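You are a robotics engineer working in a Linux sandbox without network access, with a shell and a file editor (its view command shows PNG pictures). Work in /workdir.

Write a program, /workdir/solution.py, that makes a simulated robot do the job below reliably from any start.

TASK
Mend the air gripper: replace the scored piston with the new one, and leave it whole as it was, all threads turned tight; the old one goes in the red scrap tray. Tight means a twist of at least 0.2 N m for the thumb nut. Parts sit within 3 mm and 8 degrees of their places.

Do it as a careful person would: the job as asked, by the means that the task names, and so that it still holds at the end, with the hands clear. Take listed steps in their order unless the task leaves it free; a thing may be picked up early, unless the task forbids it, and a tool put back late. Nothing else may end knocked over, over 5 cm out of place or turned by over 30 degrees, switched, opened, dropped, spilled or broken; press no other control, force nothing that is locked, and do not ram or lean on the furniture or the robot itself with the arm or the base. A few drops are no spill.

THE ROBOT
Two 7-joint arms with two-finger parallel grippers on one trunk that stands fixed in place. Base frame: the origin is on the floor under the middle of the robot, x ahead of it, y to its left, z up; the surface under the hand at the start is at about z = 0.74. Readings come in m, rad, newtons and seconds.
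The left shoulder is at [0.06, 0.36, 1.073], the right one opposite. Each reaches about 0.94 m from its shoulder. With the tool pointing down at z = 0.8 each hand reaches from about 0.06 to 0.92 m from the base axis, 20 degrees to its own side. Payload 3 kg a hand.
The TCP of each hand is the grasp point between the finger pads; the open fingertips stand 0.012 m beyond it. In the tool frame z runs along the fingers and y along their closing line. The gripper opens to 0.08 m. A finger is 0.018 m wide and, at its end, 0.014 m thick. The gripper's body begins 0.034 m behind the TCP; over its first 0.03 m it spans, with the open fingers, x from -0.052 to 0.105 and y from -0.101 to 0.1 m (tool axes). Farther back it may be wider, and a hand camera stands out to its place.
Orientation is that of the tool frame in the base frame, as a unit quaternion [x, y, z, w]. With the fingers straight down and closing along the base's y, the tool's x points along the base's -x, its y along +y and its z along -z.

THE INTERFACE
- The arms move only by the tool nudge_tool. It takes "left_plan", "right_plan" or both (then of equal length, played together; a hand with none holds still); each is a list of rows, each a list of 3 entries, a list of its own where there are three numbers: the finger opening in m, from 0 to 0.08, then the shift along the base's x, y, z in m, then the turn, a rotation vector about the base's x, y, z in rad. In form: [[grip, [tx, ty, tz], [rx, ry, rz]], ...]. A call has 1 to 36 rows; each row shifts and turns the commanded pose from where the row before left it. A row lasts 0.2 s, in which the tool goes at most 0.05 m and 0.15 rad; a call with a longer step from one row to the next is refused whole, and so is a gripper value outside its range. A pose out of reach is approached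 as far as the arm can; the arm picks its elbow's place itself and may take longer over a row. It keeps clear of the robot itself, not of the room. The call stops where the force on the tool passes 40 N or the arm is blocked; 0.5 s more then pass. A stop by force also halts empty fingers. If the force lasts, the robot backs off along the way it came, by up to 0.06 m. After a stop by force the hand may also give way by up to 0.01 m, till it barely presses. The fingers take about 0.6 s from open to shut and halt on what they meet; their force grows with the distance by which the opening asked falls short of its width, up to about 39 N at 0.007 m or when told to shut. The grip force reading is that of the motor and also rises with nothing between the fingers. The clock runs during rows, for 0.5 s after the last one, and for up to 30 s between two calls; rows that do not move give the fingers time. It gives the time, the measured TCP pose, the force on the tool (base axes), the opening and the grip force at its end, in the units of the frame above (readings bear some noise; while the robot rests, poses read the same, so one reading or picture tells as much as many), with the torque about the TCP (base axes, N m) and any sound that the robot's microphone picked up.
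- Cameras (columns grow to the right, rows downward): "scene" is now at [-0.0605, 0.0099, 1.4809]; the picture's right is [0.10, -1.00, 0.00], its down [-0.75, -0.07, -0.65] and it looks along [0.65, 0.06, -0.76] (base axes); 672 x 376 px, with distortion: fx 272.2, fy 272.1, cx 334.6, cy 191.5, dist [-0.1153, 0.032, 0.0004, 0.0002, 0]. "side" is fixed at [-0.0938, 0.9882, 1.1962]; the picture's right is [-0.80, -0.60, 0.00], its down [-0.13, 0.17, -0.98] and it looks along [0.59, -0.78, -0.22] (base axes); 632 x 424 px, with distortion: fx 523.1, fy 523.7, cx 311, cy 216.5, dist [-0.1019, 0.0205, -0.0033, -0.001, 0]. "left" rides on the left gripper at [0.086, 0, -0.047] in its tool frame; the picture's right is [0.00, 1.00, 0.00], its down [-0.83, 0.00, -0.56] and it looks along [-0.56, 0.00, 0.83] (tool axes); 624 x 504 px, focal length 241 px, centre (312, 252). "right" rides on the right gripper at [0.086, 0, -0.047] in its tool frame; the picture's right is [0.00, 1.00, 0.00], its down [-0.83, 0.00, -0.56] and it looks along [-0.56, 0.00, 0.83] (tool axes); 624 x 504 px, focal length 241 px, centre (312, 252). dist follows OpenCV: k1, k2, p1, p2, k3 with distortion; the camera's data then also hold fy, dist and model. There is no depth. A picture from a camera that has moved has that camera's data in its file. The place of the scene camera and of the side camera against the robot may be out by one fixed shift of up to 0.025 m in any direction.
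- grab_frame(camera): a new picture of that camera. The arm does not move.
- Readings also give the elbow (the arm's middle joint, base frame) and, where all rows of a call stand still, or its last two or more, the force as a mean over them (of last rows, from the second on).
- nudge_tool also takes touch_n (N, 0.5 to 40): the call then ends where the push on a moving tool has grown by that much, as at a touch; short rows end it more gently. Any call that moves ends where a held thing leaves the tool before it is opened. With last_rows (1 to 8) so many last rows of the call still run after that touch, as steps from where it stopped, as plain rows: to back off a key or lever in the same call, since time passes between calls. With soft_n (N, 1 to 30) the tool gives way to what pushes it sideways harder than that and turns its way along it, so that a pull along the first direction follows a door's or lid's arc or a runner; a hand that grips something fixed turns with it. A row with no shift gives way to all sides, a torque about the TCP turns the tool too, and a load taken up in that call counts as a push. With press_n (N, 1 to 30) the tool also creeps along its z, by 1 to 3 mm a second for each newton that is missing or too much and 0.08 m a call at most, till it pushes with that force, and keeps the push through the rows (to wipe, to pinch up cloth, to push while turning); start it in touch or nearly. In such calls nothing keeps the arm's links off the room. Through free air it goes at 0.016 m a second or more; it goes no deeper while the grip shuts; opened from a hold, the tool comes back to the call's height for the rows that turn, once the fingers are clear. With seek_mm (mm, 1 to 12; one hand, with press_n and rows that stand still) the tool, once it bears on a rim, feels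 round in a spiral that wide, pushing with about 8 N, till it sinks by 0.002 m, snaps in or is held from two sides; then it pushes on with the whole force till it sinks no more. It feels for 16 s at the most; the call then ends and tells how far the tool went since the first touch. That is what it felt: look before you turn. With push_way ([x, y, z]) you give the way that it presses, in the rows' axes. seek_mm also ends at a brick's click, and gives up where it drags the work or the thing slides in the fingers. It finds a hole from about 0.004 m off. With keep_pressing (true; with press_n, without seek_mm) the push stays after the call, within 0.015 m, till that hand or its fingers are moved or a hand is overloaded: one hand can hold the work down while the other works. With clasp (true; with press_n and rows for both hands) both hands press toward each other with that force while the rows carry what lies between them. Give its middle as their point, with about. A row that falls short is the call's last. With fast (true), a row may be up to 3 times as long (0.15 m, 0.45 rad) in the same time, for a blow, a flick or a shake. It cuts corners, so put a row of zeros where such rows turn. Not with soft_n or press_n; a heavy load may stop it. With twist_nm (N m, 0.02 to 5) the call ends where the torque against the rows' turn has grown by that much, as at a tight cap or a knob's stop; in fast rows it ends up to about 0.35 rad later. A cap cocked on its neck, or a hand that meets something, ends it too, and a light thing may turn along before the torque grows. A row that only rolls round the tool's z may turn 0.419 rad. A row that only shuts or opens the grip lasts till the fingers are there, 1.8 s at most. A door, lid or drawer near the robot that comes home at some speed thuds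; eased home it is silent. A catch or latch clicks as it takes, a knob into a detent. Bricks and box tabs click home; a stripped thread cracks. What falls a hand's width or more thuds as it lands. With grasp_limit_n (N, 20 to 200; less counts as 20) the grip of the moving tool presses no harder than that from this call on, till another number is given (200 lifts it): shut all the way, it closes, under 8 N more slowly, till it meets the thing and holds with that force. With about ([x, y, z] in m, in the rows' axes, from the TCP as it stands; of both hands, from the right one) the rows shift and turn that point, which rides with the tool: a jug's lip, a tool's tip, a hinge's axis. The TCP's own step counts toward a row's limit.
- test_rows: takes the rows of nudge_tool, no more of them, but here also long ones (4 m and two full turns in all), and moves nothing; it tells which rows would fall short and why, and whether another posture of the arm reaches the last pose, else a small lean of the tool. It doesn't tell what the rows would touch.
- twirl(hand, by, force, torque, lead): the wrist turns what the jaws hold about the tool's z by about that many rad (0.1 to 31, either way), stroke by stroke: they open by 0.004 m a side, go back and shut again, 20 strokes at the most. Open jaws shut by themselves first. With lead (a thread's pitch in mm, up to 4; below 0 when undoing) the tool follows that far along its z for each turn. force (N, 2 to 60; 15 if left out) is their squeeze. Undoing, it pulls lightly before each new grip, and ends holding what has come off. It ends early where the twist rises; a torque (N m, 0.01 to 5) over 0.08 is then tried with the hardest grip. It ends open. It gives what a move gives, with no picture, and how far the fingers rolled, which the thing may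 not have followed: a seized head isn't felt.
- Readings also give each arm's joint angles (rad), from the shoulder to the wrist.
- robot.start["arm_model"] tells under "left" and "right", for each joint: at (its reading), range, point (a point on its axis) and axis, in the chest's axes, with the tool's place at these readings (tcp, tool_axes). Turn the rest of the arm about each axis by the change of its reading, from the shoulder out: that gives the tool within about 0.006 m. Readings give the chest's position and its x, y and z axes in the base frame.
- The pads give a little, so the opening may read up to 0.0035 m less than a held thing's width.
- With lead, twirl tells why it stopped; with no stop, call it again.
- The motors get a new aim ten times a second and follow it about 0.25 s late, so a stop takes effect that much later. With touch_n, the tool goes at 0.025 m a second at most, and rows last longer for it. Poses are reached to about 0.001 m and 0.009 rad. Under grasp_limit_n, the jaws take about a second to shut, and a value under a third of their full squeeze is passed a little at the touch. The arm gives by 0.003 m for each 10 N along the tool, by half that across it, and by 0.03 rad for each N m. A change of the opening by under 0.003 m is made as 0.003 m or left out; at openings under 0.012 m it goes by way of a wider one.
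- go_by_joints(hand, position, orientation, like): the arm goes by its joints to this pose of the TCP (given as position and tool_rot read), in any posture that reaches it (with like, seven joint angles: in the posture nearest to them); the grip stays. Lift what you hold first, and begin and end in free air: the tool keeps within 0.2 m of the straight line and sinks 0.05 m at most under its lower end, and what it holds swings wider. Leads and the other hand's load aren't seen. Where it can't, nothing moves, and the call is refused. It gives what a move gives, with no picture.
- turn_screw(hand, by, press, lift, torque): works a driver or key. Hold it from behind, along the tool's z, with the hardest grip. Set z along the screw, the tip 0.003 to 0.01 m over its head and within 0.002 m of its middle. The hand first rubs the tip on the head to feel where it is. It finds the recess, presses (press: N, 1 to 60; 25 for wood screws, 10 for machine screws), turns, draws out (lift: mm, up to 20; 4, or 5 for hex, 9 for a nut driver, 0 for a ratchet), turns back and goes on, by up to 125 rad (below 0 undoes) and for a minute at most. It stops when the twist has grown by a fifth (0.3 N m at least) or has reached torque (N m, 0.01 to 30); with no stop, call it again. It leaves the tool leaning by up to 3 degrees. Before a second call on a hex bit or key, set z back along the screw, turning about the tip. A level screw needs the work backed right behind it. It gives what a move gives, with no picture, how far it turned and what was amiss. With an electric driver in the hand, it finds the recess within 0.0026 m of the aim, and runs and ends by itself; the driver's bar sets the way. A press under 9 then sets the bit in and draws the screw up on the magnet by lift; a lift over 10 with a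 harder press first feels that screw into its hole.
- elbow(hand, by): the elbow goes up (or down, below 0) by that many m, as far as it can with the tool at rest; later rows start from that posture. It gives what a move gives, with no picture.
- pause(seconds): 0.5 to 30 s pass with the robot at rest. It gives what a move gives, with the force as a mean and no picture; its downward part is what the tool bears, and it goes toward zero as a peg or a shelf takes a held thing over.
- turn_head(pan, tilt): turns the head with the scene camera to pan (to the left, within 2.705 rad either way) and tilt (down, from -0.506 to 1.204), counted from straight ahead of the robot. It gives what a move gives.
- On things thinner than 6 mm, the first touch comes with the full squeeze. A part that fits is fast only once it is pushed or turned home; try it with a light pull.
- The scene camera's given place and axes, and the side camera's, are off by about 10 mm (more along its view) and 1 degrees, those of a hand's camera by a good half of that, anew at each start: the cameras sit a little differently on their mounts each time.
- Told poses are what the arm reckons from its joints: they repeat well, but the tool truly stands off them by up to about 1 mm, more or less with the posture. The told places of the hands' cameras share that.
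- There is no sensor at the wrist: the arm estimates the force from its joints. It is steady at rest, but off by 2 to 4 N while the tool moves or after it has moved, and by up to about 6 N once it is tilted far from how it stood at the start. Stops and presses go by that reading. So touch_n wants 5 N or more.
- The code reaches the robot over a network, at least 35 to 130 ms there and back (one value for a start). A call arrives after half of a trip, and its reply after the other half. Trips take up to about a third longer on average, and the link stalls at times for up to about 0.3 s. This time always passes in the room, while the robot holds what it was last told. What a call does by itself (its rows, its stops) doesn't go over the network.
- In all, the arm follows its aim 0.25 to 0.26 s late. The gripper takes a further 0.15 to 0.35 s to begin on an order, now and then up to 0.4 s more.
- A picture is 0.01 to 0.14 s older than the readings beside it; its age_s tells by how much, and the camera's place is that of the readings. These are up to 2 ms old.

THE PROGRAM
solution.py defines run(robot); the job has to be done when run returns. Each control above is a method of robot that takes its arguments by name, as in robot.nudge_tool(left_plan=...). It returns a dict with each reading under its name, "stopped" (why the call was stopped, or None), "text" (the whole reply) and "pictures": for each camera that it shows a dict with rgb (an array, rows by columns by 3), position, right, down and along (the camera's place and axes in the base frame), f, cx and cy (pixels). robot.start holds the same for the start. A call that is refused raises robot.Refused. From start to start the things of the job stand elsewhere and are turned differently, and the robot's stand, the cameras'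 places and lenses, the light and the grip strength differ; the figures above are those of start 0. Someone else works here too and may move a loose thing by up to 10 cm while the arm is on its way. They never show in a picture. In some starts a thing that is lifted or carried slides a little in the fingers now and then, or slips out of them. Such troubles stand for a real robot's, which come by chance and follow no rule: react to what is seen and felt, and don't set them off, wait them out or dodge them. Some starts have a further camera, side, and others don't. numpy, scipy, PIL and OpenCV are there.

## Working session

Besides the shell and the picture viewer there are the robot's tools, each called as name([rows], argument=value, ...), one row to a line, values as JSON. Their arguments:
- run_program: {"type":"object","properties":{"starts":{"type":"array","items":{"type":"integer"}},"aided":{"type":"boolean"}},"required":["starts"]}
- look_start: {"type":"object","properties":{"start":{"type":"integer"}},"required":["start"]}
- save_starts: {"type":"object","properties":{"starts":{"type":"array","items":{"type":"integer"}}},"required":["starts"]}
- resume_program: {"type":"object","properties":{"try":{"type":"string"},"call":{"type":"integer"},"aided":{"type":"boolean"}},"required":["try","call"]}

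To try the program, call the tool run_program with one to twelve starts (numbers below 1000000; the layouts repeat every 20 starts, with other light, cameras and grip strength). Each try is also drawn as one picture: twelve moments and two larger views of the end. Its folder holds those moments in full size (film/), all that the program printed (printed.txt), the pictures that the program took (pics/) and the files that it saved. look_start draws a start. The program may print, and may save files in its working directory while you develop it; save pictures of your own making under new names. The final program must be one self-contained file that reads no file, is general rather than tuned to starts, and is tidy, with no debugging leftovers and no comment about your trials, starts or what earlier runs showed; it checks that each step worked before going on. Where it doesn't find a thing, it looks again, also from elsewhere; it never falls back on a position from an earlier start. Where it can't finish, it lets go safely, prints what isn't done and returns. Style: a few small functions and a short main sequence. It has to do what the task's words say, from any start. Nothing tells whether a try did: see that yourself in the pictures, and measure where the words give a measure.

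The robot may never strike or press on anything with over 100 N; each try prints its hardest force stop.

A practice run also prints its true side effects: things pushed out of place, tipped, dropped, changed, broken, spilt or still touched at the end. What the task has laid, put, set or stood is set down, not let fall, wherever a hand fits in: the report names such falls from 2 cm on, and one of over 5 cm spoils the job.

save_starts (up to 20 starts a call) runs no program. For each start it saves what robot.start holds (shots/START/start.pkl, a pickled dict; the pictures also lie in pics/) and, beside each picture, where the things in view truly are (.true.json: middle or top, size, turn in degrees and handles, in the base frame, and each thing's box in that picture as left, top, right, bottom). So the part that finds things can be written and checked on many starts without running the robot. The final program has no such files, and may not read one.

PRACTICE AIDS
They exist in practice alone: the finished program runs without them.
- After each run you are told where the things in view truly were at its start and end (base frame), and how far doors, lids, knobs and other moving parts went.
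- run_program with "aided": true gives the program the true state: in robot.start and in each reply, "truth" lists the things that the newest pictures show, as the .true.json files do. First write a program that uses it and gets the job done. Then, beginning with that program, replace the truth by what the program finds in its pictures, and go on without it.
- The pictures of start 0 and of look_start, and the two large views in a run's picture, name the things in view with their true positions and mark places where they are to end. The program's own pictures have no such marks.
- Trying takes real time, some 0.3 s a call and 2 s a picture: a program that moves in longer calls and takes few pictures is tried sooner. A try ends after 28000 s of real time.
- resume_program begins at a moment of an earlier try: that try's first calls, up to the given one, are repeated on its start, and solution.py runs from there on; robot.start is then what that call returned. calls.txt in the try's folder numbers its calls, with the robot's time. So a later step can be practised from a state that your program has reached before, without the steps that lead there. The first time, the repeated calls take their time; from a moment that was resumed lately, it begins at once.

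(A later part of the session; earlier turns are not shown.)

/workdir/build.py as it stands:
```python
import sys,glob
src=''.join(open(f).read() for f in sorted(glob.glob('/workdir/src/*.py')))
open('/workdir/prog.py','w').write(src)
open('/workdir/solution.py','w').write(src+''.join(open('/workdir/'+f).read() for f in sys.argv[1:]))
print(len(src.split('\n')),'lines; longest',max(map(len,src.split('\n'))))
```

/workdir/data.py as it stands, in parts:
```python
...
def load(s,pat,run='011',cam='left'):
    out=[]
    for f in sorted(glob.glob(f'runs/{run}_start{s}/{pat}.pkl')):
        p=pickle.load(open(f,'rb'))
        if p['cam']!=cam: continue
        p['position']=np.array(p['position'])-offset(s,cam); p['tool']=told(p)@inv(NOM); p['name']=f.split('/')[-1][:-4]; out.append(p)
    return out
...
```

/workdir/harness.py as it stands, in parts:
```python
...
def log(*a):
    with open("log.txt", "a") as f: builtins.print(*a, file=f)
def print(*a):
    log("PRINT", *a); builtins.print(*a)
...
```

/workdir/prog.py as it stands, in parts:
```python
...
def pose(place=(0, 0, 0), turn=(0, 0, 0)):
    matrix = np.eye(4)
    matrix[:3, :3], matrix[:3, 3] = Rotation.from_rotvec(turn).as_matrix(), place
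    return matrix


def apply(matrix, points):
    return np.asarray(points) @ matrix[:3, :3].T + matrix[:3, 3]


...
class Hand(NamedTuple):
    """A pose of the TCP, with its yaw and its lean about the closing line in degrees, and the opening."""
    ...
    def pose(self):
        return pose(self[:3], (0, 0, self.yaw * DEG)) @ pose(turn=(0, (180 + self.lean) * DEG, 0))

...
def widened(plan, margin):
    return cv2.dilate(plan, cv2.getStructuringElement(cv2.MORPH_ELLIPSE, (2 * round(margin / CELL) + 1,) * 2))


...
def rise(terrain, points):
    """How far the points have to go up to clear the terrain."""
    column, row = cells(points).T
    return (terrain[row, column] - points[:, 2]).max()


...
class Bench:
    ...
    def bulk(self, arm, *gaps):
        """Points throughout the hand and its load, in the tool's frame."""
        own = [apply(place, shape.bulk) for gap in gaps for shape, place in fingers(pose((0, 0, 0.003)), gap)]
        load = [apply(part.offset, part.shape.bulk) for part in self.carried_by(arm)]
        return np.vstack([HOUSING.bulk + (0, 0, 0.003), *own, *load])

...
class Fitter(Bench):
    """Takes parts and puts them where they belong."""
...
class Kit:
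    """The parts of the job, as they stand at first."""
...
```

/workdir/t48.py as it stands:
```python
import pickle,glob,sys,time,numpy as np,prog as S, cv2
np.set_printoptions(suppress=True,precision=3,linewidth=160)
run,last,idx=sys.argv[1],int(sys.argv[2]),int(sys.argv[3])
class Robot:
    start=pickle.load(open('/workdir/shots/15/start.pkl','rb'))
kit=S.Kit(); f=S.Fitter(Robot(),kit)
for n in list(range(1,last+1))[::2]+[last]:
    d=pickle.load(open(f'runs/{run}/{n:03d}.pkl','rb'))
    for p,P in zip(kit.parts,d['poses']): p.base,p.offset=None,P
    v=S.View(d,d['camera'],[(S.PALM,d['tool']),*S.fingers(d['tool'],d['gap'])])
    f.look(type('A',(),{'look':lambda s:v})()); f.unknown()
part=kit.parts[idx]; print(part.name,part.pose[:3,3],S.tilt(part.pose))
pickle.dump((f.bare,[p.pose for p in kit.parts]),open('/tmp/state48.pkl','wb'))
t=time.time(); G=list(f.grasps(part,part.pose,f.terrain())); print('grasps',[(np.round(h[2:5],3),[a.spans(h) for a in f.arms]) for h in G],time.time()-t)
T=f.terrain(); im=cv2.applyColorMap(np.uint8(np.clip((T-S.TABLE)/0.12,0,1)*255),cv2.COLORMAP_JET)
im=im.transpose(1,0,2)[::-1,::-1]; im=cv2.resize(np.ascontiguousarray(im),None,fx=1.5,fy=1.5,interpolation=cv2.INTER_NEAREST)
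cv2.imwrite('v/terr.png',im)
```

```bash
cd /workdir; n=$(grep -n 'BRING guide plate -> air' runs/038_start192/log.txt | head -1 | cut -d: -f1); sed -n "$n,\$p" runs/038_start192/log.txt | grep -v '^    \. \|unwind\|UNWOUND\|^  examine \|^  fit\|^  examined' | cut -c1-200 | head -90
```

```text
BRING guide plate -> air gripper t=1025.0 c616 wall=1619
   pic 85 c620
   pic 86 c624
 found guide plate at [360 -111 757] h-0 t0 ERR [0.0 0.4 0.0] true y-90.0 t0
   pic 87 c630
  CLOSED 1.06 vs 0.83 by 0.0 guide plate at [360 -111 757] h-0 t0 ERR [0.2 0.3 -0.0] true y-90.0 t0
INJECT at row 12 of 16 across
PRINT Trying again: the left hand was stopped on its way, or has lost its load.
   pic 88 c649
   pic 89 c653
  anyhow 0.78 guide plate at [491 56 753] h-176 t169 ERR [-4.8 -0.3 -3.6] true y-85.0 t180
 found guide plate at [491 56 753] h-176 t169 ERR [-4.8 -0.3 -3.6] true y-85.0 t180
   pic 90 c657
   pic 91 c661
  anyhow 0.88 guide plate at [496 57 755] h4 t180 ERR [-0.4 0.5 -2.0] true y-85.0 t180
 found guide plate at [496 57 755] h4 t180 ERR [-0.4 0.5 -2.0] true y-85.0 t180
  STOCK guide plate: ['thumb nut', 'jaw', 'thumb nut']
   pic 92 c665
   pic 93 c669
  anyhow 0.86 thumb nut at [459 -25 749] h0 t0 ERR [-0.3 0.0 -0.5] true y6.0 t0
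 found thumb nut at [459 -25 750] h0 t0 ERR [-0.3 0.1 0.5] true y6.0 t0
   pic 94 c673
   pic 95 c677
 found jaw at [420 54 779] h178 t0 ERR [-0.5 -0.3 0.0] true y-90.0 t0
   pic 96 c681
   pic 97 c685
 found thumb nut at [420 170 750] h0 t0 ERR [-0.3 -0.1 0.5] true y-90.0 t0
  MAKE_ROOM guide plate: ['thumb nut', 'jaw', 'thumb nut']
  PUSHED True 0 guide plate at [495 96 755] h4 t180 ERR [-4.6 10.5 -1.9] true y-88.0 t180
   pic 98 c694
   pic 99 c698
  anyhow 0.83 guide plate at [500 86 755] h-179 t179 ERR [-0.0 0.2 -2.5] true y-88.0 t180
 found guide plate at [500 86 755] h-179 t179 ERR [-0.0 0.2 -2.5] true y-88.0 t180
  STOCK guide plate: ['thumb nut', 'thumb nut', 'jaw']
   pic 100 c702
   pic 101 c706
 found thumb nut at [459 -25 750] h-0 t0 ERR [-0.3 -0.0 0.5] true y6.0 t0
   pic 102 c710
   pic 103 c714
 found thumb nut at [420 170 750] h-0 t0 ERR [-0.2 0.0 0.5] true y-90.0 t0
   pic 104 c718
   pic 105 c722
 found jaw at [420 54 779] h178 t0 ERR [-0.8 -0.1 0.0] true y-90.0 t0
  MAKE_ROOM guide plate: ['thumb nut', 'thumb nut', 'jaw']
  PUSHED True 0 guide plate at [480 121 754] h-179 t179 ERR [-8.9 26.8 -2.5] true y-93.0 t180
   pic 106 c731
   pic 107 c735
  anyhow 0.83 guide plate at [489 94 755] h177 t179 ERR [-0.4 -0.2 -2.1] true y-93.0 t180
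 found guide plate at [489 94 755] h177 t179 ERR [-0.4 -0.2 -2.1] true y-93.0 t180
  STOCK guide plate: ['thumb nut', 'jaw', 'thumb nut', 'cover plate']
   pic 108 c739
   pic 109 c743
 found thumb nut at [459 -25 750] h-0 t0 ERR [-0.2 0.1 0.5] true y6.0 t0
   pic 110 c747
   pic 111 c751
 found jaw at [420 54 779] h180 t0 ERR [-0.7 -0.1 0.0] true y-90.0 t0
   pic 112 c755
   pic 113 c759
 found thumb nut at [420 170 750] h-0 t0 ERR [-0.3 -0.1 0.5] true y-90.0 t0
   pic 114 c763
   pic 115 c767
 found cover plate at [490 305 744] h-0 t0 ERR [-0.9 0.5 0.0] true y-90.0 t0
  MAKE_ROOM guide plate: ['thumb nut', 'jaw', 'thumb nut', 'cover plate']
  PUSHED True 0 guide plate at [469 128 755] h177 t179 ERR [-5.0 24.7 -1.6] true y-97.0 t180
   pic 116 c776
   pic 117 c780
  anyhow 0.84 guide plate at [474 103 755] h173 t179 ERR [0.2 0.2 -2.2] true y-97.0 t180
 found guide plate at [474 103 755] h173 t179 ERR [0.2 0.2 -2.2] true y-97.0 t180
  STOCK guide plate: ['jaw', 'thumb nut', 'cover plate', 'thumb nut']
   pic 118 c784
   pic 119 c788
 found jaw at [420 54 779] h180 t0 ERR [-0.7 0.2 0.0] true y-90.0 t0
   pic 120 c792
   pic 121 c796
 found thumb nut at [420 170 750] h0 t0 ERR [-0.3 0.1 0.5] true y-90.0 t0
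   pic 122 c800
   pic 123 c804
 found cover plate at [490 304 744] h-0 t0 ERR [-1.1 0.4 0.0] true y-90.0 t0
   pic 124 c808
   pic 125 c812
 found thumb nut at [459 -25 750] h-0 t0 ERR [-0.4 0.2 0.5] true y6.0 t0
   pic 126 c818
  CLOSED 0.60 vs 0.60 by 34.2 guide plate at [474 103 755] h173 t179 ERR [-0.7 0.0 -2.2] true y-97.0 t180
PRINT Trying again: the guide plate has been moved.
   pic 127 c833
   pic 128 c837
 found guide plate at [474 103 755] h-8 t179 ERR [-1.0 0.5 -2.1] true y-97.0 t180
  STOCK guide plate: ['jaw', 'thumb nut', 'cover plate', 'thumb nut']
   pic 129 c841
   pic 130 c845
```

```bash
cd /workdir; n=$(grep -n 'BRING wedge -> air' runs/038_start180/log.txt | head -1 | cut -d: -f1); sed -n "$n,\$p" runs/038_start180/log.txt | grep -v '^    \. \|unwind\|UNWOUND\|^  examine \|^  fit\|^  examined' | cut -c1-200 | head -40; echo; echo ==== 189;  n=$(grep -n 'not closed on the wedge' runs/038_start189/log.txt | head -1 | cut -d: -f1); sed -n "$((n-25)),$((n+330))p" runs/038_start189/log.txt | grep -v 'unwind\|UNWOUND\|^  examine \|^  fit\|^  examined\|^   pic\|gap=79\|gap=80\| 110[0-9]\.\| 109[0-9]\.' | cut -c1-160 | head -70
```

```text
BRING wedge -> air gripper t=906.4 c528 wall=1415
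   pic 72 c532
   pic 73 c536
 found wedge at [430 460 748] h-1 t0 ERR [-0.6 -0.3 -0.5] true y-90.0 t0
INJECT at row 13 of 16 across
PRINT Trying again: the left hand was stopped on its way, or has lost its load.
   pic 74 c559
   pic 75 c563
  anyhow 0.78 wedge at [562 181 820] h-0 t34 ERR [-0.4 -0.1 -2.0] true y-90.0 t32
 found wedge at [562 181 820] h-0 t34 ERR [-0.4 -0.1 -2.0] true y-90.0 t32
   pic 76 c567
   pic 77 c571
 found wedge at [561 181 820] h1 t34 ERR [-0.5 -0.1 -1.8] true y-90.0 t32
  STOCK wedge: []
  MAKE_ROOM wedge: []
  PUSHED False 0 wedge at [561 181 820] h1 t34 ERR [-0.5 -0.1 -1.8] true y-90.0 t32
  PUSHED False 0 wedge at [561 181 820] h1 t34 ERR [-0.5 -0.1 -1.8] true y-90.0 t32
PRINT Trying again: there is no room to grasp or push the wedge.
   pic 78 c584
   pic 79 c588
 found wedge at [561 181 820] h-0 t34 ERR [-0.9 -0.1 -1.5] true y-90.0 t32
  STOCK wedge: []
  MAKE_ROOM wedge: []
  PUSHED False 0 wedge at [561 181 820] h-0 t34 ERR [-0.9 -0.1 -1.5] true y-90.0 t32
  PUSHED False 0 wedge at [561 181 820] h-0 t34 ERR [-0.9 -0.1 -1.5] true y-90.0 t32
PRINT Trying again: there is no room to grasp or push the wedge.
   pic 80 c601
   pic 81 c605
 found wedge at [561 181 821] h0 t34 ERR [-0.5 0.1 -1.5] true y-90.0 t32
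  STOCK wedge: []
  MAKE_ROOM wedge: []
  PUSHED False 0 wedge at [561 181 821] h0 t34 ERR [-0.5 0.1 -1.5] true y-90.0 t32
  PUSHED False 0 wedge at [561 181 821] h0 t34 ERR [-0.5 0.1 -1.5] true y-90.0 t32
PRINT Trying again: there is no room to grasp or push the wedge.
   pic 82 c618
   pic 83 c622
 found wedge at [561 181 821] h0 t34 ERR [-0.6 0.1 -1.3] true y-90.0 t32
  STOCK wedge: []
  MAKE_ROOM wedge: []
  PUSHED False 0 wedge at [561 181 821] h0 t34 ERR [-0.6 0.1 -1.3] true y-90.0 t32

==== 189
 found thumb nut at [410 -140 750] h0 t0 ERR [-1.3 -0.3 0.5] true y-91.0 t0
  MAKE_ROOM wedge: ['thumb nut']
    . c523 t=888.6 l p=[422.7 -179.4 798.7] e=[0.7 0.5 0.1] y0 l0 F=[0 -0 -0] gap=2.0 sq=0  
    . c524 t=890.9 l p=[421.8 -179.8 763.0] e=[-0.2 0.1 0.1] y0 l0 F=[1 0 1] gap=2.0 sq=0  
    . c525 t=894.8 l p=[341.7 -179.5 762.8] e=[-0.3 0.4 -0.1] y0 l0 F=[3 -1 0] gap=2.0 sq=0  
    . c526 t=896.0 l p=[351.7 -179.9 763.2] e=[-0.3 0.0 0.3] y0 l0 F=[-0 -1 -1] gap=2.0 sq=0  
  PUSHED True 0 wedge at [312 -179 752] h74 t90 ERR [-13.3 0.5 -0.1] true y-90.0 t90
  anyhow 0.69 wedge at [325 -181 753] h165 t94 ERR [-0.2 -0.7 0.7] true y-90.0 t90
 found wedge at [325 -181 753] h165 t94 ERR [-0.2 -0.7 0.7] true y-90.0 t90
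  STOCK wedge: []
    . c536 t=912.0 l p=[315.2 -181.2 800.7] e=[0.1 -0.5 0.4] y-180 l50 F=[1 -3 -0] gap=43.9 sq=0  
    . c537 t=914.6 l p=[315.5 -180.6 754.8] e=[0.4 0.1 -0.1] y-180 l50 F=[2 -2 3] gap=43.9 sq=0  
    . c538 t=916.5 l p=[314.8 -180.0 754.7] e=[-0.3 0.7 -0.2] y-180 l50 F=[2 0 5] gap=0.0 sq=36  
PRINT Trying again: the fingers have not closed on the wedge.
    . c539 t=918.1 l p=[315.7 -181.1 754.8] e=[0.6 -0.4 -0.1] y-180 l50 F=[1 -2 2] gap=39.9 sq=0  
  anyhow 0.71 wedge at [345 -184 753] h170 t93 ERR [0.1 -0.1 0.6] true y-87.0 t90
 found wedge at [345 -184 753] h170 t93 ERR [0.1 -0.1 0.6] true y-87.0 t90
  STOCK wedge: ['thumb nut']
 found thumb nut at [410 -140 750] h0 t0 ERR [-0.9 -0.3 0.5] true y-91.0 t0
    . c566 t=964.4 l p=[336.5 -183.6 799.8] e=[1.2 0.9 -0.2] y-178 l50 F=[1 -2 1] gap=44.0 sq=0  
    . c567 t=967.0 l p=[335.5 -184.7 755.0] e=[0.2 -0.2 0.1] y-178 l50 F=[2 -3 3] gap=44.0 sq=0  
    . c568 t=968.5 l p=[335.0 -184.8 755.3] e=[-0.3 -0.3 0.4] y-178 l50 F=[2 -3 1] gap=0.0 sq=36  
PRINT Trying again: the fingers have not closed on the wedge.
    . c569 t=970.1 l p=[335.0 -184.7 755.4] e=[-0.3 -0.2 0.5] y-178 l50 F=[2 -2 1] gap=39.9 sq=0  
  anyhow 0.66 wedge at [374 -182 752] h-174 t93 ERR [0.3 -0.2 0.4] true y-47.0 t90
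 found wedge at [374 -182 752] h-174 t93 ERR [0.3 -0.2 0.4] true y-47.0 t90
  STOCK wedge: ['thumb nut']
 found thumb nut at [410 -140 750] h-0 t0 ERR [-1.0 -0.0 0.5] true y-91.0 t0
    . c596 t=1014.3 l p=[367.5 -188.7 800.4] e=[0.3 0.2 0.1] y-136 l50 F=[-0 -3 1] gap=44.0 sq=0  
    . c597 t=1017.0 l p=[367.3 -188.6 755.0] e=[0.1 0.3 0.1] y-136 l50 F=[1 -2 1] gap=44.0 sq=0  
    . c598 t=1018.9 l p=[367.4 -188.7 755.4] e=[0.2 0.2 0.5] y-136 l50 F=[1 -2 1] gap=0.0 sq=32  
PRINT Trying again: the fingers have not closed on the wedge.
    . c599 t=1020.4 l p=[367.1 -188.7 754.9] e=[-0.1 0.2 0.0] y-136 l50 F=[-0 -2 0] gap=39.9 sq=0  
  anyhow 0.65 wedge at [388 -168 752] h156 t91 ERR [-0.2 0.0 0.5] true y-63.0 t90
 found wedge at [388 -168 752] h156 t91 ERR [-0.2 0.0 0.5] true y-63.0 t90
  STOCK wedge: ['thumb nut', 'jaw']
 found thumb nut at [410 -140 750] h-0 t0 ERR [-1.0 -0.2 0.5] true y-91.0 t0
 found jaw at [390 -15 779] h-1 t0 ERR [-0.5 -1.2 0.0] true y90.0 t0
    . c634 t=1075.5 l p=[378.4 -172.3 799.6] e=[-0.6 -0.0 -0.4] y-154 l50 F=[2 -2 2] gap=44.0 sq=0  
    . c635 t=1078.1 l p=[378.5 -172.2 754.9] e=[-0.5 0.1 0.0] y-154 l50 F=[1 -4 2] gap=44.0 sq=0  
    . c636 t=1079.9 l p=[378.7 -172.1 755.1] e=[-0.3 0.2 0.2] y-154 l50 F=[1 -3 0] gap=0.0 sq=36  
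PRINT Trying again: the fingers have not closed on the wedge.
    . c637 t=1081.3 l p=[379.6 -172.5 755.0] e=[0.6 -0.2 0.1] y-154 l50 F=[2 -3 1] gap=39.9 sq=0  
  anyhow 0.64 wedge at [405 -162 752] h-165 t94 ERR [1.1 0.1 -0.1] true y-45.0 t90
 found wedge at [405 -162 752] h-165 t94 ERR [1.1 0.1 -0.1] true y-45.0 t90
  STOCK wedge: ['thumb nut', 'jaw']
 found thumb nut at [411 -139 750] h0 t0 ERR [-0.5 0.1 0.5] true y-97.0 t0
 found jaw at [391 -15 779] h-1 t0 ERR [-0.5 -0.9 0.0] true y90.0 t0
    . c672 t=1136.2 l p=[399.1 -169.0 799.7] e=[0.9 -0.1 -0.1] y-134 l50 F=[-0 -4 1] gap=44.0 sq=0  
    . c673 t=1138.8 l p=[398.6 -169.0 754.8] e=[0.4 -0.1 -0.1] y-134 l50 F=[0 -3 3] gap=44.0 sq=0  
    . c674 t=1140.2 l p=[398.6 -169.0 754.8] e=[0.4 -0.1 -0.1] y-134 l50 F=[0 -3 2] gap=0.0 sq=36  
PRINT Trying again: the fingers have not closed on the wedge.
    . c675 t=1141.7 l p=[398.6 -168.9 754.8] e=[0.4 -0.0 -0.1] y-134 l50 F=[1 -3 2] gap=39.9 sq=0  
  anyhow 0.59 wedge at [418 -149 753] h-94 t92 ERR [-0.7 0.5 0.6] true y-13.0 t90
 found wedge at [418 -149 753] h-94 t92 ERR [-0.7 0.5 0.6] true y-13.0 t90
  STOCK wedge: ['thumb nut', 'jaw']
  anyhow 0.78 thumb nut at [423 -126 751] h0 t0 ERR [-0.8 -0.5 1.2] true y-86.0 t0
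 found thumb nut at [423 -126 750] h0 t0 ERR [-0.8 -0.6 0.5] true y-86.0 t0
 found jaw at [391 -15 779] h-1 t0 ERR [-0.5 -1.0 0.0] true y90.0 t0
    . c710 t=1199.6 l p=[416.2 -159.0 797.8] e=[0.2 -0.9 -0.4] y76 l-25 F=[0 -1 1] gap=44.0 sq=0  
    . c711 t=1202.0 l p=[416.3 -158.2 757.6] e=[0.3 -0.1 -0.7] y76 l-25 F=[-1 -1 3] gap=44.0 sq=0  
    . c712 t=1203.5 l p=[416.3 -158.2 757.8] e=[0.3 -0.1 -0.5] y76 l-25 F=[-0 -1 3] gap=0.0 sq=35  
PRINT Trying again: the fingers have not closed on the wedge.
    . c713 t=1204.9 l p=[416.1 -158.1 758.7] e=[0.1 -0.0 0.4] y76 l-25 F=[-0 -1 2] gap=39.9 sq=0  
  anyhow 0.45 wedge at [452 -93 750] h-66 t79 ERR [25.7 34.2 -2.2] true y-62.0 t90
 SURVEY
  anyhow 0.52 wedge at [426 -128 752] h58 t87 ERR [-0.4 -0.5 -0.3] true y-62.0 t90
  anyhow -0.04 wedge at [78 -670 752] h-145 t92 ERR [-347.6 -543.0 0.5] true y-62.0 t90
  anyhow 0.04 wedge at [155 -651 755] h-90 t159 ERR [-270.7 -523.8 2.8] true y-62.0 t90
 found wedge at [426 -128 752] h58 t87 ERR [-0.4 -0.5 -0.3] true y-62.0 t90
```

```bash
cd /workdir; n=$(grep -n 'BRING guide plate -> air' runs/038_start192/log.txt | head -1 | cut -d: -f1); sed -n "$n,\$p" runs/038_start192/log.txt | grep 'found guide\|CLOSED\|hold \|lowered\|PUSHED\|INJECT\|sq=4[0-9]' | cut -c1-170 | tail -62; cat src/c_shapes.py | sed -n 1,200p | grep -n -A14 '^GUIDE\|^WEDGE'
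```

```text
  CLOSED 0.45 vs 0.46 by 5.6 guide plate at [359 -46 755] h179 t179 ERR [0.3 0.1 -2.4] true y-91.0 t180
    . c1154 t=1925.0 l p=[359.2 -45.7 829.4] e=[-0.1 0.3 -0.4] y-91 l-25 F=[-0 -2 -5] gap=54.0 sq=46  
    . c1155 t=1927.7 l p=[391.1 -150.2 838.8] e=[1.1 -0.2 0.3] y-90 l50 F=[-1 -2 -3] gap=54.0 sq=46  
  hold SLID 0.85 vs 0.70 by 6.5 guide plate at [391 -143 832] h179 t111 ERR [-0.2 2.6 -4.7] true y-91.0 t105
    . c1159 t=1931.0 l p=[389.9 -150.3 841.2] e=[-0.1 -0.3 -0.8] y-90 l50 F=[-2 -2 -3] gap=54.0 sq=46  
    . c1160 t=1933.8 l p=[320.2 80.0 841.7] e=[0.2 0.0 -0.3] y-90 l50 F=[-2 -2 -5] gap=54.0 sq=46  
  hold ok 0.46 vs 0.72 by 0.0 guide plate at [320 87 836] h179 t111 ERR [-0.0 1.9 -4.3] true y-91.0 t105
    . c1163 t=1938.6 l p=[320.6 80.1 828.1] e=[0.6 0.1 6.1] y-90 l50 F=[-3 -2 -2] gap=54.0 sq=46  STOP stopped in row 12 (left hand): the force on the tool changed by as 
  lowered ok short -3.9
 found guide plate at [320 162 753] h-180 t179 ERR [0.0 0.7 -4.3] true y-90.0 t180
 found guide plate at [320 161 755] h180 t179 ERR [-0.3 -0.0 -2.3] true y-90.0 t180
    . c1195 t=2012.2 r p=[320.2 160.3 760.9] e=[0.5 -0.7 -0.2] y90 l-25 F=[-2 -0 3] gap=54.0 sq=46  
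  CLOSED 0.20 vs 0.74 by 28.2 guide plate at [320 161 755] h180 t179 ERR [0.1 -0.0 -2.3] true y-90.0 t180
    . c1202 t=2019.6 r p=[320.5 161.0 760.9] e=[0.8 0.0 149.8] y90 l-25 F=[-2 1 -0] gap=54.0 sq=46  STOP stopped in row 4 (right hand): the force on the tool changed by a
 found guide plate at [320 161 755] h179 t180 ERR [-1.4 0.5 -2.3] true y-90.0 t180
    . c1231 t=2070.3 r p=[320.3 161.7 760.3] e=[0.7 0.2 -0.4] y89 l-25 F=[-3 -0 1] gap=54.0 sq=47  
  CLOSED 0.21 vs 0.78 by 22.0 guide plate at [320 161 755] h180 t179 ERR [-0.7 0.5 -2.3] true y-90.0 t180
    . c1238 t=2083.1 r p=[320.3 161.7 760.3] e=[0.7 0.2 149.6] y89 l-25 F=[-4 -2 3] gap=54.0 sq=46  STOP stopped in row 4 (right hand): the force on the tool changed by a
 found guide plate at [320 162 755] h179 t180 ERR [-1.3 0.7 -2.0] true y-90.0 t180
    . c1267 t=2133.1 r p=[320.2 161.6 761.2] e=[0.5 -0.1 0.1] y89 l-25 F=[-2 0 0] gap=54.0 sq=46  
  CLOSED 0.22 vs 0.86 by 27.5 guide plate at [320 162 755] h179 t180 ERR [0.2 0.8 -2.0] true y-91.0 t180
    . c1274 t=2141.8 r p=[320.1 161.8 761.2] e=[0.4 0.1 150.1] y89 l-25 F=[-5 -5 11] gap=54.0 sq=46  STOP stopped in row 4 (right hand): the force on the tool changed by 
 found guide plate at [320 162 755] h-1 t180 ERR [-0.4 0.6 -2.2] true y-91.0 t180
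    . c1303 t=2191.7 r p=[319.2 161.6 760.7] e=[-0.4 -0.0 -0.1] y89 l-25 F=[-3 -1 1] gap=54.0 sq=46  
  CLOSED 0.16 vs 0.84 by 27.7 guide plate at [319 162 755] h-0 t180 ERR [0.2 0.8 -2.3] true y-90.0 t180
    . c1310 t=2203.6 r p=[319.4 161.8 760.6] e=[-0.2 0.2 149.8] y89 l-25 F=[-5 -1 4] gap=54.0 sq=46  STOP stopped in row 4 (right hand): the force on the tool changed by 
 found guide plate at [320 162 755] h179 t180 ERR [-0.2 0.6 -2.4] true y-91.0 t180
    . c1339 t=2253.9 r p=[320.2 162.3 760.3] e=[0.4 0.7 -0.1] y89 l-25 F=[-2 2 -1] gap=54.0 sq=46  
  CLOSED 0.17 vs 0.82 by 27.9 guide plate at [320 162 755] h179 t180 ERR [0.1 0.6 -2.4] true y-91.0 t180
    . c1346 t=2266.5 r p=[320.1 162.0 760.2] e=[0.3 0.4 149.8] y89 l-25 F=[-4 -2 5] gap=54.0 sq=46  STOP stopped in row 4 (right hand): the force on the tool changed by a
 found guide plate at [320 161 755] h-1 t180 ERR [-0.4 0.3 -2.3] true y-91.0 t180
    . c1375 t=2315.8 r p=[320.0 161.7 760.9] e=[0.4 0.4 0.1] y89 l-25 F=[-4 -2 3] gap=54.0 sq=46  
  CLOSED 0.17 vs 0.83 by 28.6 guide plate at [320 161 755] h-1 t179 ERR [0.2 -0.6 -2.3] true y-91.0 t180
    . c1382 t=2324.2 r p=[320.1 161.7 760.9] e=[0.5 0.4 150.1] y89 l-25 F=[-3 0 0] gap=54.0 sq=46  STOP stopped in row 3 (right hand): the force on the tool changed by as
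 found guide plate at [320 162 755] h-1 t179 ERR [0.2 -0.1 -2.3] true y-91.0 t180
    . c1411 t=2374.9 r p=[320.5 162.1 759.9] e=[0.3 0.2 0.4] y89 l-25 F=[-2 -1 1] gap=54.0 sq=46  
  CLOSED 0.20 vs 0.90 by 28.2 guide plate at [321 162 755] h-1 t179 ERR [-0.5 -0.1 -2.3] true y-91.0 t180
    . c1418 t=2388.4 r p=[320.6 162.1 759.8] e=[0.4 0.2 150.3] y89 l-25 F=[-2 -1 1] gap=54.0 sq=46  STOP stopped in row 4 (right hand): the force on the tool changed by a
 found guide plate at [321 162 755] h179 t179 ERR [-0.2 0.3 -2.5] true y-91.0 t180
    . c1447 t=2438.6 r p=[320.6 162.3 759.8] e=[-0.2 0.0 0.6] y89 l-25 F=[-4 -2 1] gap=54.0 sq=46  
  CLOSED 0.19 vs 0.85 by 22.4 guide plate at [321 162 755] h179 t179 ERR [-0.4 0.3 -2.5] true y-91.0 t180
    . c1454 t=2446.9 r p=[320.7 162.4 759.8] e=[-0.1 0.1 150.6] y89 l-25 F=[-3 -1 2] gap=54.0 sq=46  STOP stopped in row 3 (right hand): the force on the tool changed by 
 found guide plate at [321 162 754] h179 t179 ERR [-0.4 0.3 -2.5] true y-91.0 t180
    . c1483 t=2497.6 r p=[321.0 162.4 759.6] e=[0.4 0.1 0.5] y89 l-25 F=[-4 0 0] gap=54.0 sq=46  
  CLOSED 0.20 vs 0.88 by 17.6 guide plate at [321 162 754] h179 t179 ERR [0.0 0.2 -2.6] true y-91.0 t180
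    . c1490 t=2510.4 r p=[320.8 162.6 759.5] e=[0.2 0.3 150.4] y89 l-25 F=[-4 -2 1] gap=54.0 sq=46  STOP stopped in row 3 (right hand): the force on the tool changed by a
 found guide plate at [321 163 754] h179 t179 ERR [-0.3 0.5 -2.5] true y-91.0 t180
    . c1519 t=2560.2 r p=[320.7 162.2 759.6] e=[0.0 -0.3 0.6] y89 l-25 F=[-2 -0 2] gap=54.0 sq=46  
  CLOSED 0.20 vs 0.89 by 18.2 guide plate at [321 162 754] h179 t179 ERR [-0.3 0.4 -2.5] true y-91.0 t180
    . c1526 t=2572.0 r p=[320.7 162.2 759.6] e=[0.0 -0.3 150.6] y89 l-25 F=[-3 -2 4] gap=54.0 sq=46  STOP stopped in row 3 (right hand): the force on the tool changed by 
 found guide plate at [321 162 754] h179 t179 ERR [-0.3 0.4 -2.5] true y-91.0 t180
    . c1555 t=2623.6 r p=[320.6 162.7 759.9] e=[-0.1 0.3 0.8] y89 l-25 F=[-3 -0 2] gap=54.0 sq=46  
  CLOSED 0.22 vs 0.91 by 23.7 guide plate at [321 162 754] h179 t179 ERR [-0.4 0.4 -2.5] true y-91.0 t180
    . c1562 t=2631.7 r p=[320.8 162.7 759.9] e=[0.1 0.3 150.8] y89 l-25 F=[-1 1 0] gap=54.0 sq=45  STOP stopped in row 4 (right hand): the force on the tool changed by as
 found guide plate at [321 163 755] h179 t179 ERR [-0.1 0.7 -2.4] true y-91.0 t180
    . c1591 t=2681.4 r p=[320.9 162.7 761.4] e=[0.1 0.0 0.5] y89 l-25 F=[-3 0 -1] gap=54.0 sq=46  
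  CLOSED 0.16 vs 0.76 by 23.1 guide plate at [321 163 755] h178 t179 ERR [-0.1 0.8 -2.4] true y-91.0 t180
    . c1598 t=2689.5 r p=[320.9 162.8 761.4] e=[0.1 0.1 150.5] y89 l-25 F=[-3 1 -0] gap=54.0 sq=46  STOP stopped in row 4 (right hand): the force on the tool changed by a
 found guide plate at [321 163 755] h179 t179 ERR [0.0 0.5 -2.4] true y-91.0 t180
    . c1627 t=2739.4 r p=[320.9 162.4 759.9] e=[-0.1 -0.1 0.6] y89 l-25 F=[-2 0 2] gap=54.0 sq=46  
  CLOSED 0.19 vs 0.80 by 28.6 guide plate at [321 162 755] h179 t179 ERR [-0.1 0.4 -2.4] true y-91.0 t180
    . c1634 t=2747.6 r p=[321.1 162.6 759.8] e=[0.1 0.1 150.5] y89 l-25 F=[-2 -0 1] gap=54.0 sq=46  STOP stopped in row 4 (right hand): the force on the tool changed by a
4:GUIDE = Shape("orange", box((-26.7, 26.7), (-85.2, 85.2), (0, 12)),
5-              *twice(box((13.6, 26.7), (-56.3, 56.3), (12, 19.8)), box((-26.7, 26.7), (56.3, 85.2), (12, 34))))
6-COVER = Shape("steel", *twice(box((13.4, 27), (-40.3, 40.3), (0.3, 8.3)), box((-27, 27), (40.3, 85.2), (0.3, 8.3))))
7-NUT = Shape("brass", lathe((8.8, 0.2), (8.8, 8.5)), lathe((12.7, 8.5), (12.7, 21.1)), lathe((4.5, 0), (4.5, 21.3)))
8:WEDGE = Shape("brass", prism((-12, 12), [(-18.1, 0), (18.1, 0), (9, 16.7), (-9, 16.7)]), lathe((5.5, 0), (5.5, 16.9)))
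9-JAW = (prism((-12, 12), [(-9.4, 0), (19.4, 0), (19.4, 21), (-19.6, 21)]),
10-       prism((-12, 12), [(-14.5, 21), (0.4, 21), (0.4, 64), (-4.5, 78), (-14.5, 78)]),
11-       box((-11.3, 11.3), (-17.3, -14.5), (51, 75.7)))
12-PISTON = (lathe((19.5, 0.2), (19.5, 12.4), (18.2, 14)), lathe((20, 5), (20, 10.6)),
13-          lathe((6.9, 14), (6.9, 46.8), (5, 48.7)), lathe((5, 48.7), (5, 58.9), (3.8, 60.2)))
14-TRAY = Shape("red", box((-57, 57), (-72, 72), (0, 4)),
15-             *twice(box((57, 60), (-75, 75), (0, 35)), box((-57, 57), (72, 75), (0, 35))))
16-PAD = Shape("black", box((-8.6, 8.6), (0, 9.6), (-5.7, 9.7)))
17-FINGER = Shape("steel", box((-8.6, 8.6), (9.6, 14.7), (-5.7, 9.9)), box((-9.8, 9.8), (12, 26.4), (-37, -23.4)),
18-               prism((-9.8, 9.8), [(8.5, -5.7), (15.2, -5.7), (26.4, -23.4), (17.6, -23.4)]))
19-PALM = Shape("steel", box((-20, 20), (-101, 101), (-100, -36)))
20-HOUSING = Shape("steel", box((-27, 27), (-101, 101), (-100, -34)), box((-52, 105), (-45, 45), (-100, -50)),
21-                box((-55, 55), (-55, 55), (-160, -100)),
22-                [(x, y, z) for y in (-25, 25) for x, z in ((74, -50), (95, -34), (105, -34), (105, -50))])
```

```bash
cd /workdir; python3 build.py harness.py; timeout 200 python3 t48.py 038_start180 80 5; python3 - <<'EOF'
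import pickle,cv2,numpy as np
ims=[pickle.load(open(f'/workdir/runs/038_start180/{n:03d}.pkl','rb'))['rgb'] for n in (78,79)]+[pickle.load(open(f'/workdir/runs/038_start192/{n:03d}.pkl','rb'))['rgb'] for n in (116,126)]
im=np.vstack([np.hstack(ims[:2]),np.hstack(ims[2:])])
cv2.imwrite('/workdir/v/a.png',im[...,::-1])
EOF
```

```text
1049 lines; longest 119
wedge [0.556 0.181 0.813] 34.246051975107235
grasps [] 0.016109466552734375
```

View /workdir/v/a.png

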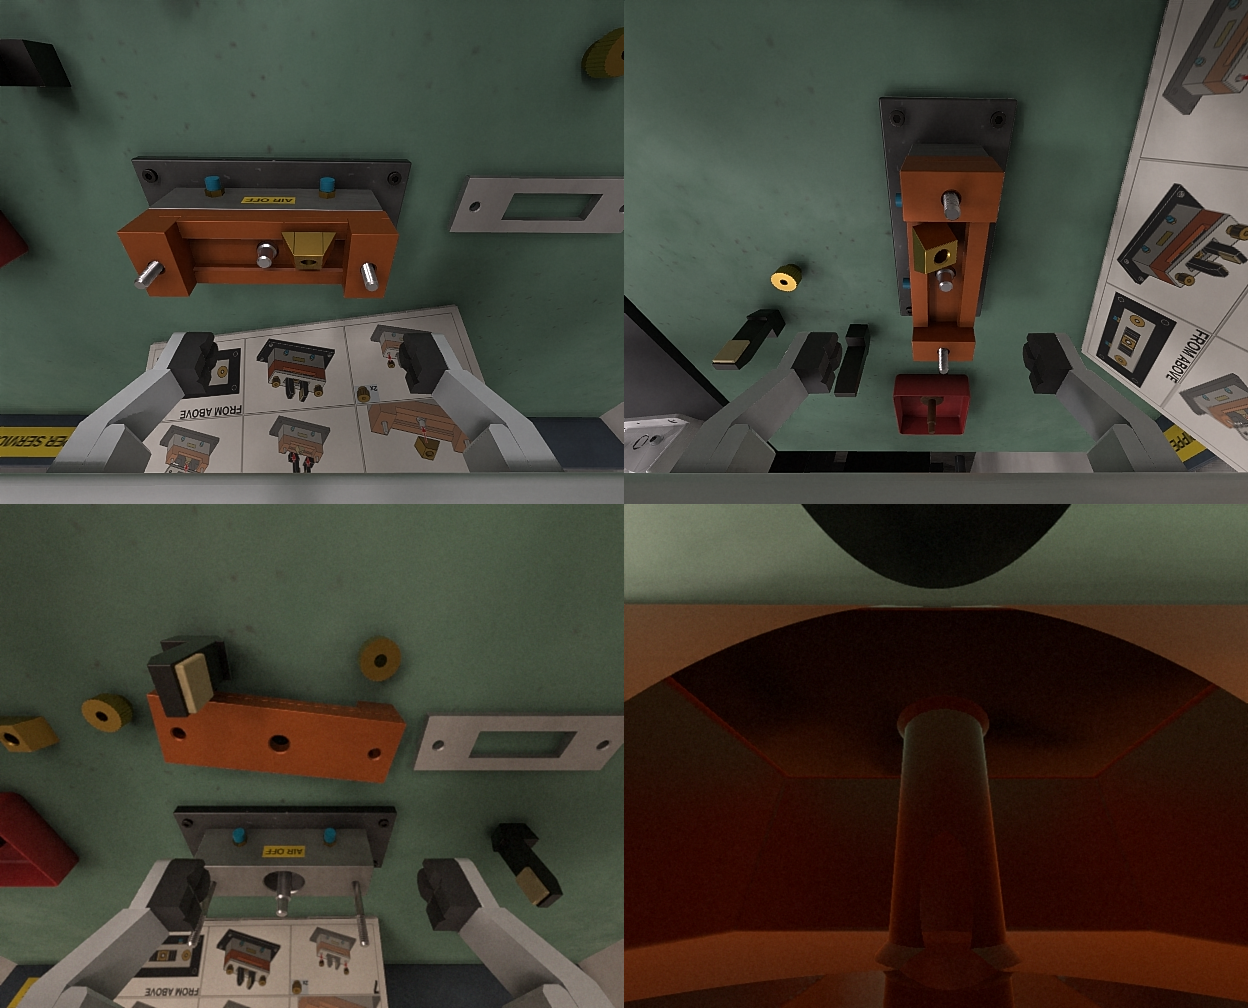

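```bash
cd /workdir; cat > t51.py <<'EOF'
import pickle,glob,sys,time,numpy as np,prog as S, cv2
np.set_printoptions(suppress=True,precision=4,linewidth=160)
class Robot:
    start=pickle.load(open('/workdir/shots/15/start.pkl','rb'))
kit=S.Kit(); f=S.Fitter(Robot(),kit)
f.bare,poses=pickle.load(open('/tmp/state48.pkl','rb'))
for p,P in zip(kit.parts,poses): p.base,p.offset=None,P
part=kit.wedge; T=f.terrain()
point=S.apply(part.pose,part.grip); print(point,S.apply(part.pose,part.shape.middle))
for yaw in (0,-90,-180,90):
  for lean in (0,12,-12,25):
    h=S.Hand(*point,yaw,lean,0.044); print(yaw,lean,h.z+S.rise(T,S.apply(h.pose,f.bulk(f.arms[0],0.044))))
terrain, fixed = S.widened(f.terrain(), S.CELL), f.terrain(part)
points, middle = S.apply(part.pose, part.shape.bulk), S.apply(part.pose, part.shape.middle)
points[:, 2] += max(S.rise(fixed, points), 0) + 0.003
for angle in (0,np.pi):
  way, side = S.pose(turn=(0, 0, angle))[:3, :2].T
  for yaw in (0,-90,-180):
    own = S.apply(S.Hand(0, 0, 0, yaw, 0).pose, f.bulk(f.arms[0], 0))
    starts = middle - np.outer(np.arange(25) * 0.005, way) - (0, 0, own[:, 2].min() + 0.002)
    start = next((s for s in starts if S.rise(terrain, own + s) < S.MM), middle)
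    print(angle,yaw,start,[round(S.rise(fixed,own+start+way*s),4) for s in np.linspace(0,.04,5)],[round(S.rise(fixed,points+way*s),4) for s in np.linspace(0,.04,5)])
EOF
timeout 100 python3 t51.py
python3 - <<'EOF'
import glob,re,collections
real=collections.Counter(); inj=collections.Counter(); up=0
for fn in glob.glob('/workdir/runs/*/log.txt'):
    cur=None; g=False
    for l in open(fn):
        if l.startswith('BRING'): cur=l[6:].split(' ->')[0]
        if 'held thing left' in l: real[cur]+=1
        if l.startswith('INJECT'): inj[cur]+=1
        if 'found guide plate' in l and l.strip().endswith('t180'): g=True
    if g: up+=1; print('upside down in',fn)
print(real,inj,up,len(glob.glob('/workdir/runs/*/log.txt')))
EOF
```

```text
[0.5666 0.1808 0.8286] [0.5611 0.1809 0.8204]
0 0 0.8629000238418579
0 12 0.8644061684323567
0 -12 0.8630154702337757
0 25 0.8653259113456007
-90 0 0.8269556812286377
-90 12 0.8284618258191365
-90 -12 0.8284618258191365
-90 25 0.8293815687323804
-180 0 0.8629000238418579
-180 12 0.8630154702337757
-180 -12 0.8644061684323567
-180 25 0.8653259113456007
90 0 0.8269556812286377
90 12 0.8284618258191365
90 -12 0.8394290588467971
90 25 0.8333151755107207
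0 0 [0.5311 0.1809 0.8313] [np.float64(-0.0283), np.float64(-0.0044), np.float64(-0.0044), np.float64(-0.0044), np.float64(-0.0122)] [np.float64(-0.003), np.float64(-0.0048), np.float64(0.003), np.float64(0.003), np.float64(-0.003)]
0 -90 [0.5261 0.1809 0.8313] [np.float64(-0.02), np.float64(-0.0044), np.float64(-0.0044), np.float64(-0.0044), np.float64(-0.0044)] [np.float64(-0.003), np.float64(-0.0048), np.float64(0.003), np.float64(0.003), np.float64(-0.003)]
0 -180 [0.5311 0.1809 0.8313] [np.float64(-0.0293), np.float64(-0.0044), np.float64(-0.0044), np.float64(-0.0044), np.float64(-0.0122)] [np.float64(-0.003), np.float64(-0.0048), np.float64(0.003), np.float64(0.003), np.float64(-0.003)]
3.141592653589793 0 [0.5911 0.1809 0.8313] [np.float64(-0.0044), np.float64(-0.0044), np.float64(-0.0122), np.float64(-0.0044), np.float64(-0.0044)] [np.float64(-0.003), np.float64(0.003), np.float64(0.003), np.float64(-0.0048), np.float64(-0.0362)]
3.141592653589793 -90 [0.5961 0.1809 0.8313] [np.float64(-0.0044), np.float64(-0.0044), np.float64(-0.0044), np.float64(-0.0044), np.float64(-0.0044)] [np.float64(-0.003), np.float64(0.003), np.float64(0.003), np.float64(-0.0048), np.float64(-0.0362)]
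3.141592653589793 -180 [0.5911 0.1809 0.8313] [np.float64(-0.0044), np.float64(-0.0044), np.float64(-0.0122), np.float64(-0.0044), np.float64(-0.0044)] [np.float64(-0.003), np.float64(0.003), np.float64(0.003), np.float64(-0.0048), np.float64(-0.0362)]
upside down in /workdir/runs/038_start192/log.txt
Counter({'jaw': 16, 'thumb nut': 8, None: 8, 'wedge': 5, 'cover plate': 4, 'guide plate': 4, 'scored piston': 3, 'new piston': 1}) Counter({'jaw': 127, 'thumb nut': 74, 'cover plate': 44, 'guide plate': 42, 'wedge': 32, 'scored piston': 25, 'new piston': 23}) 1 149
```

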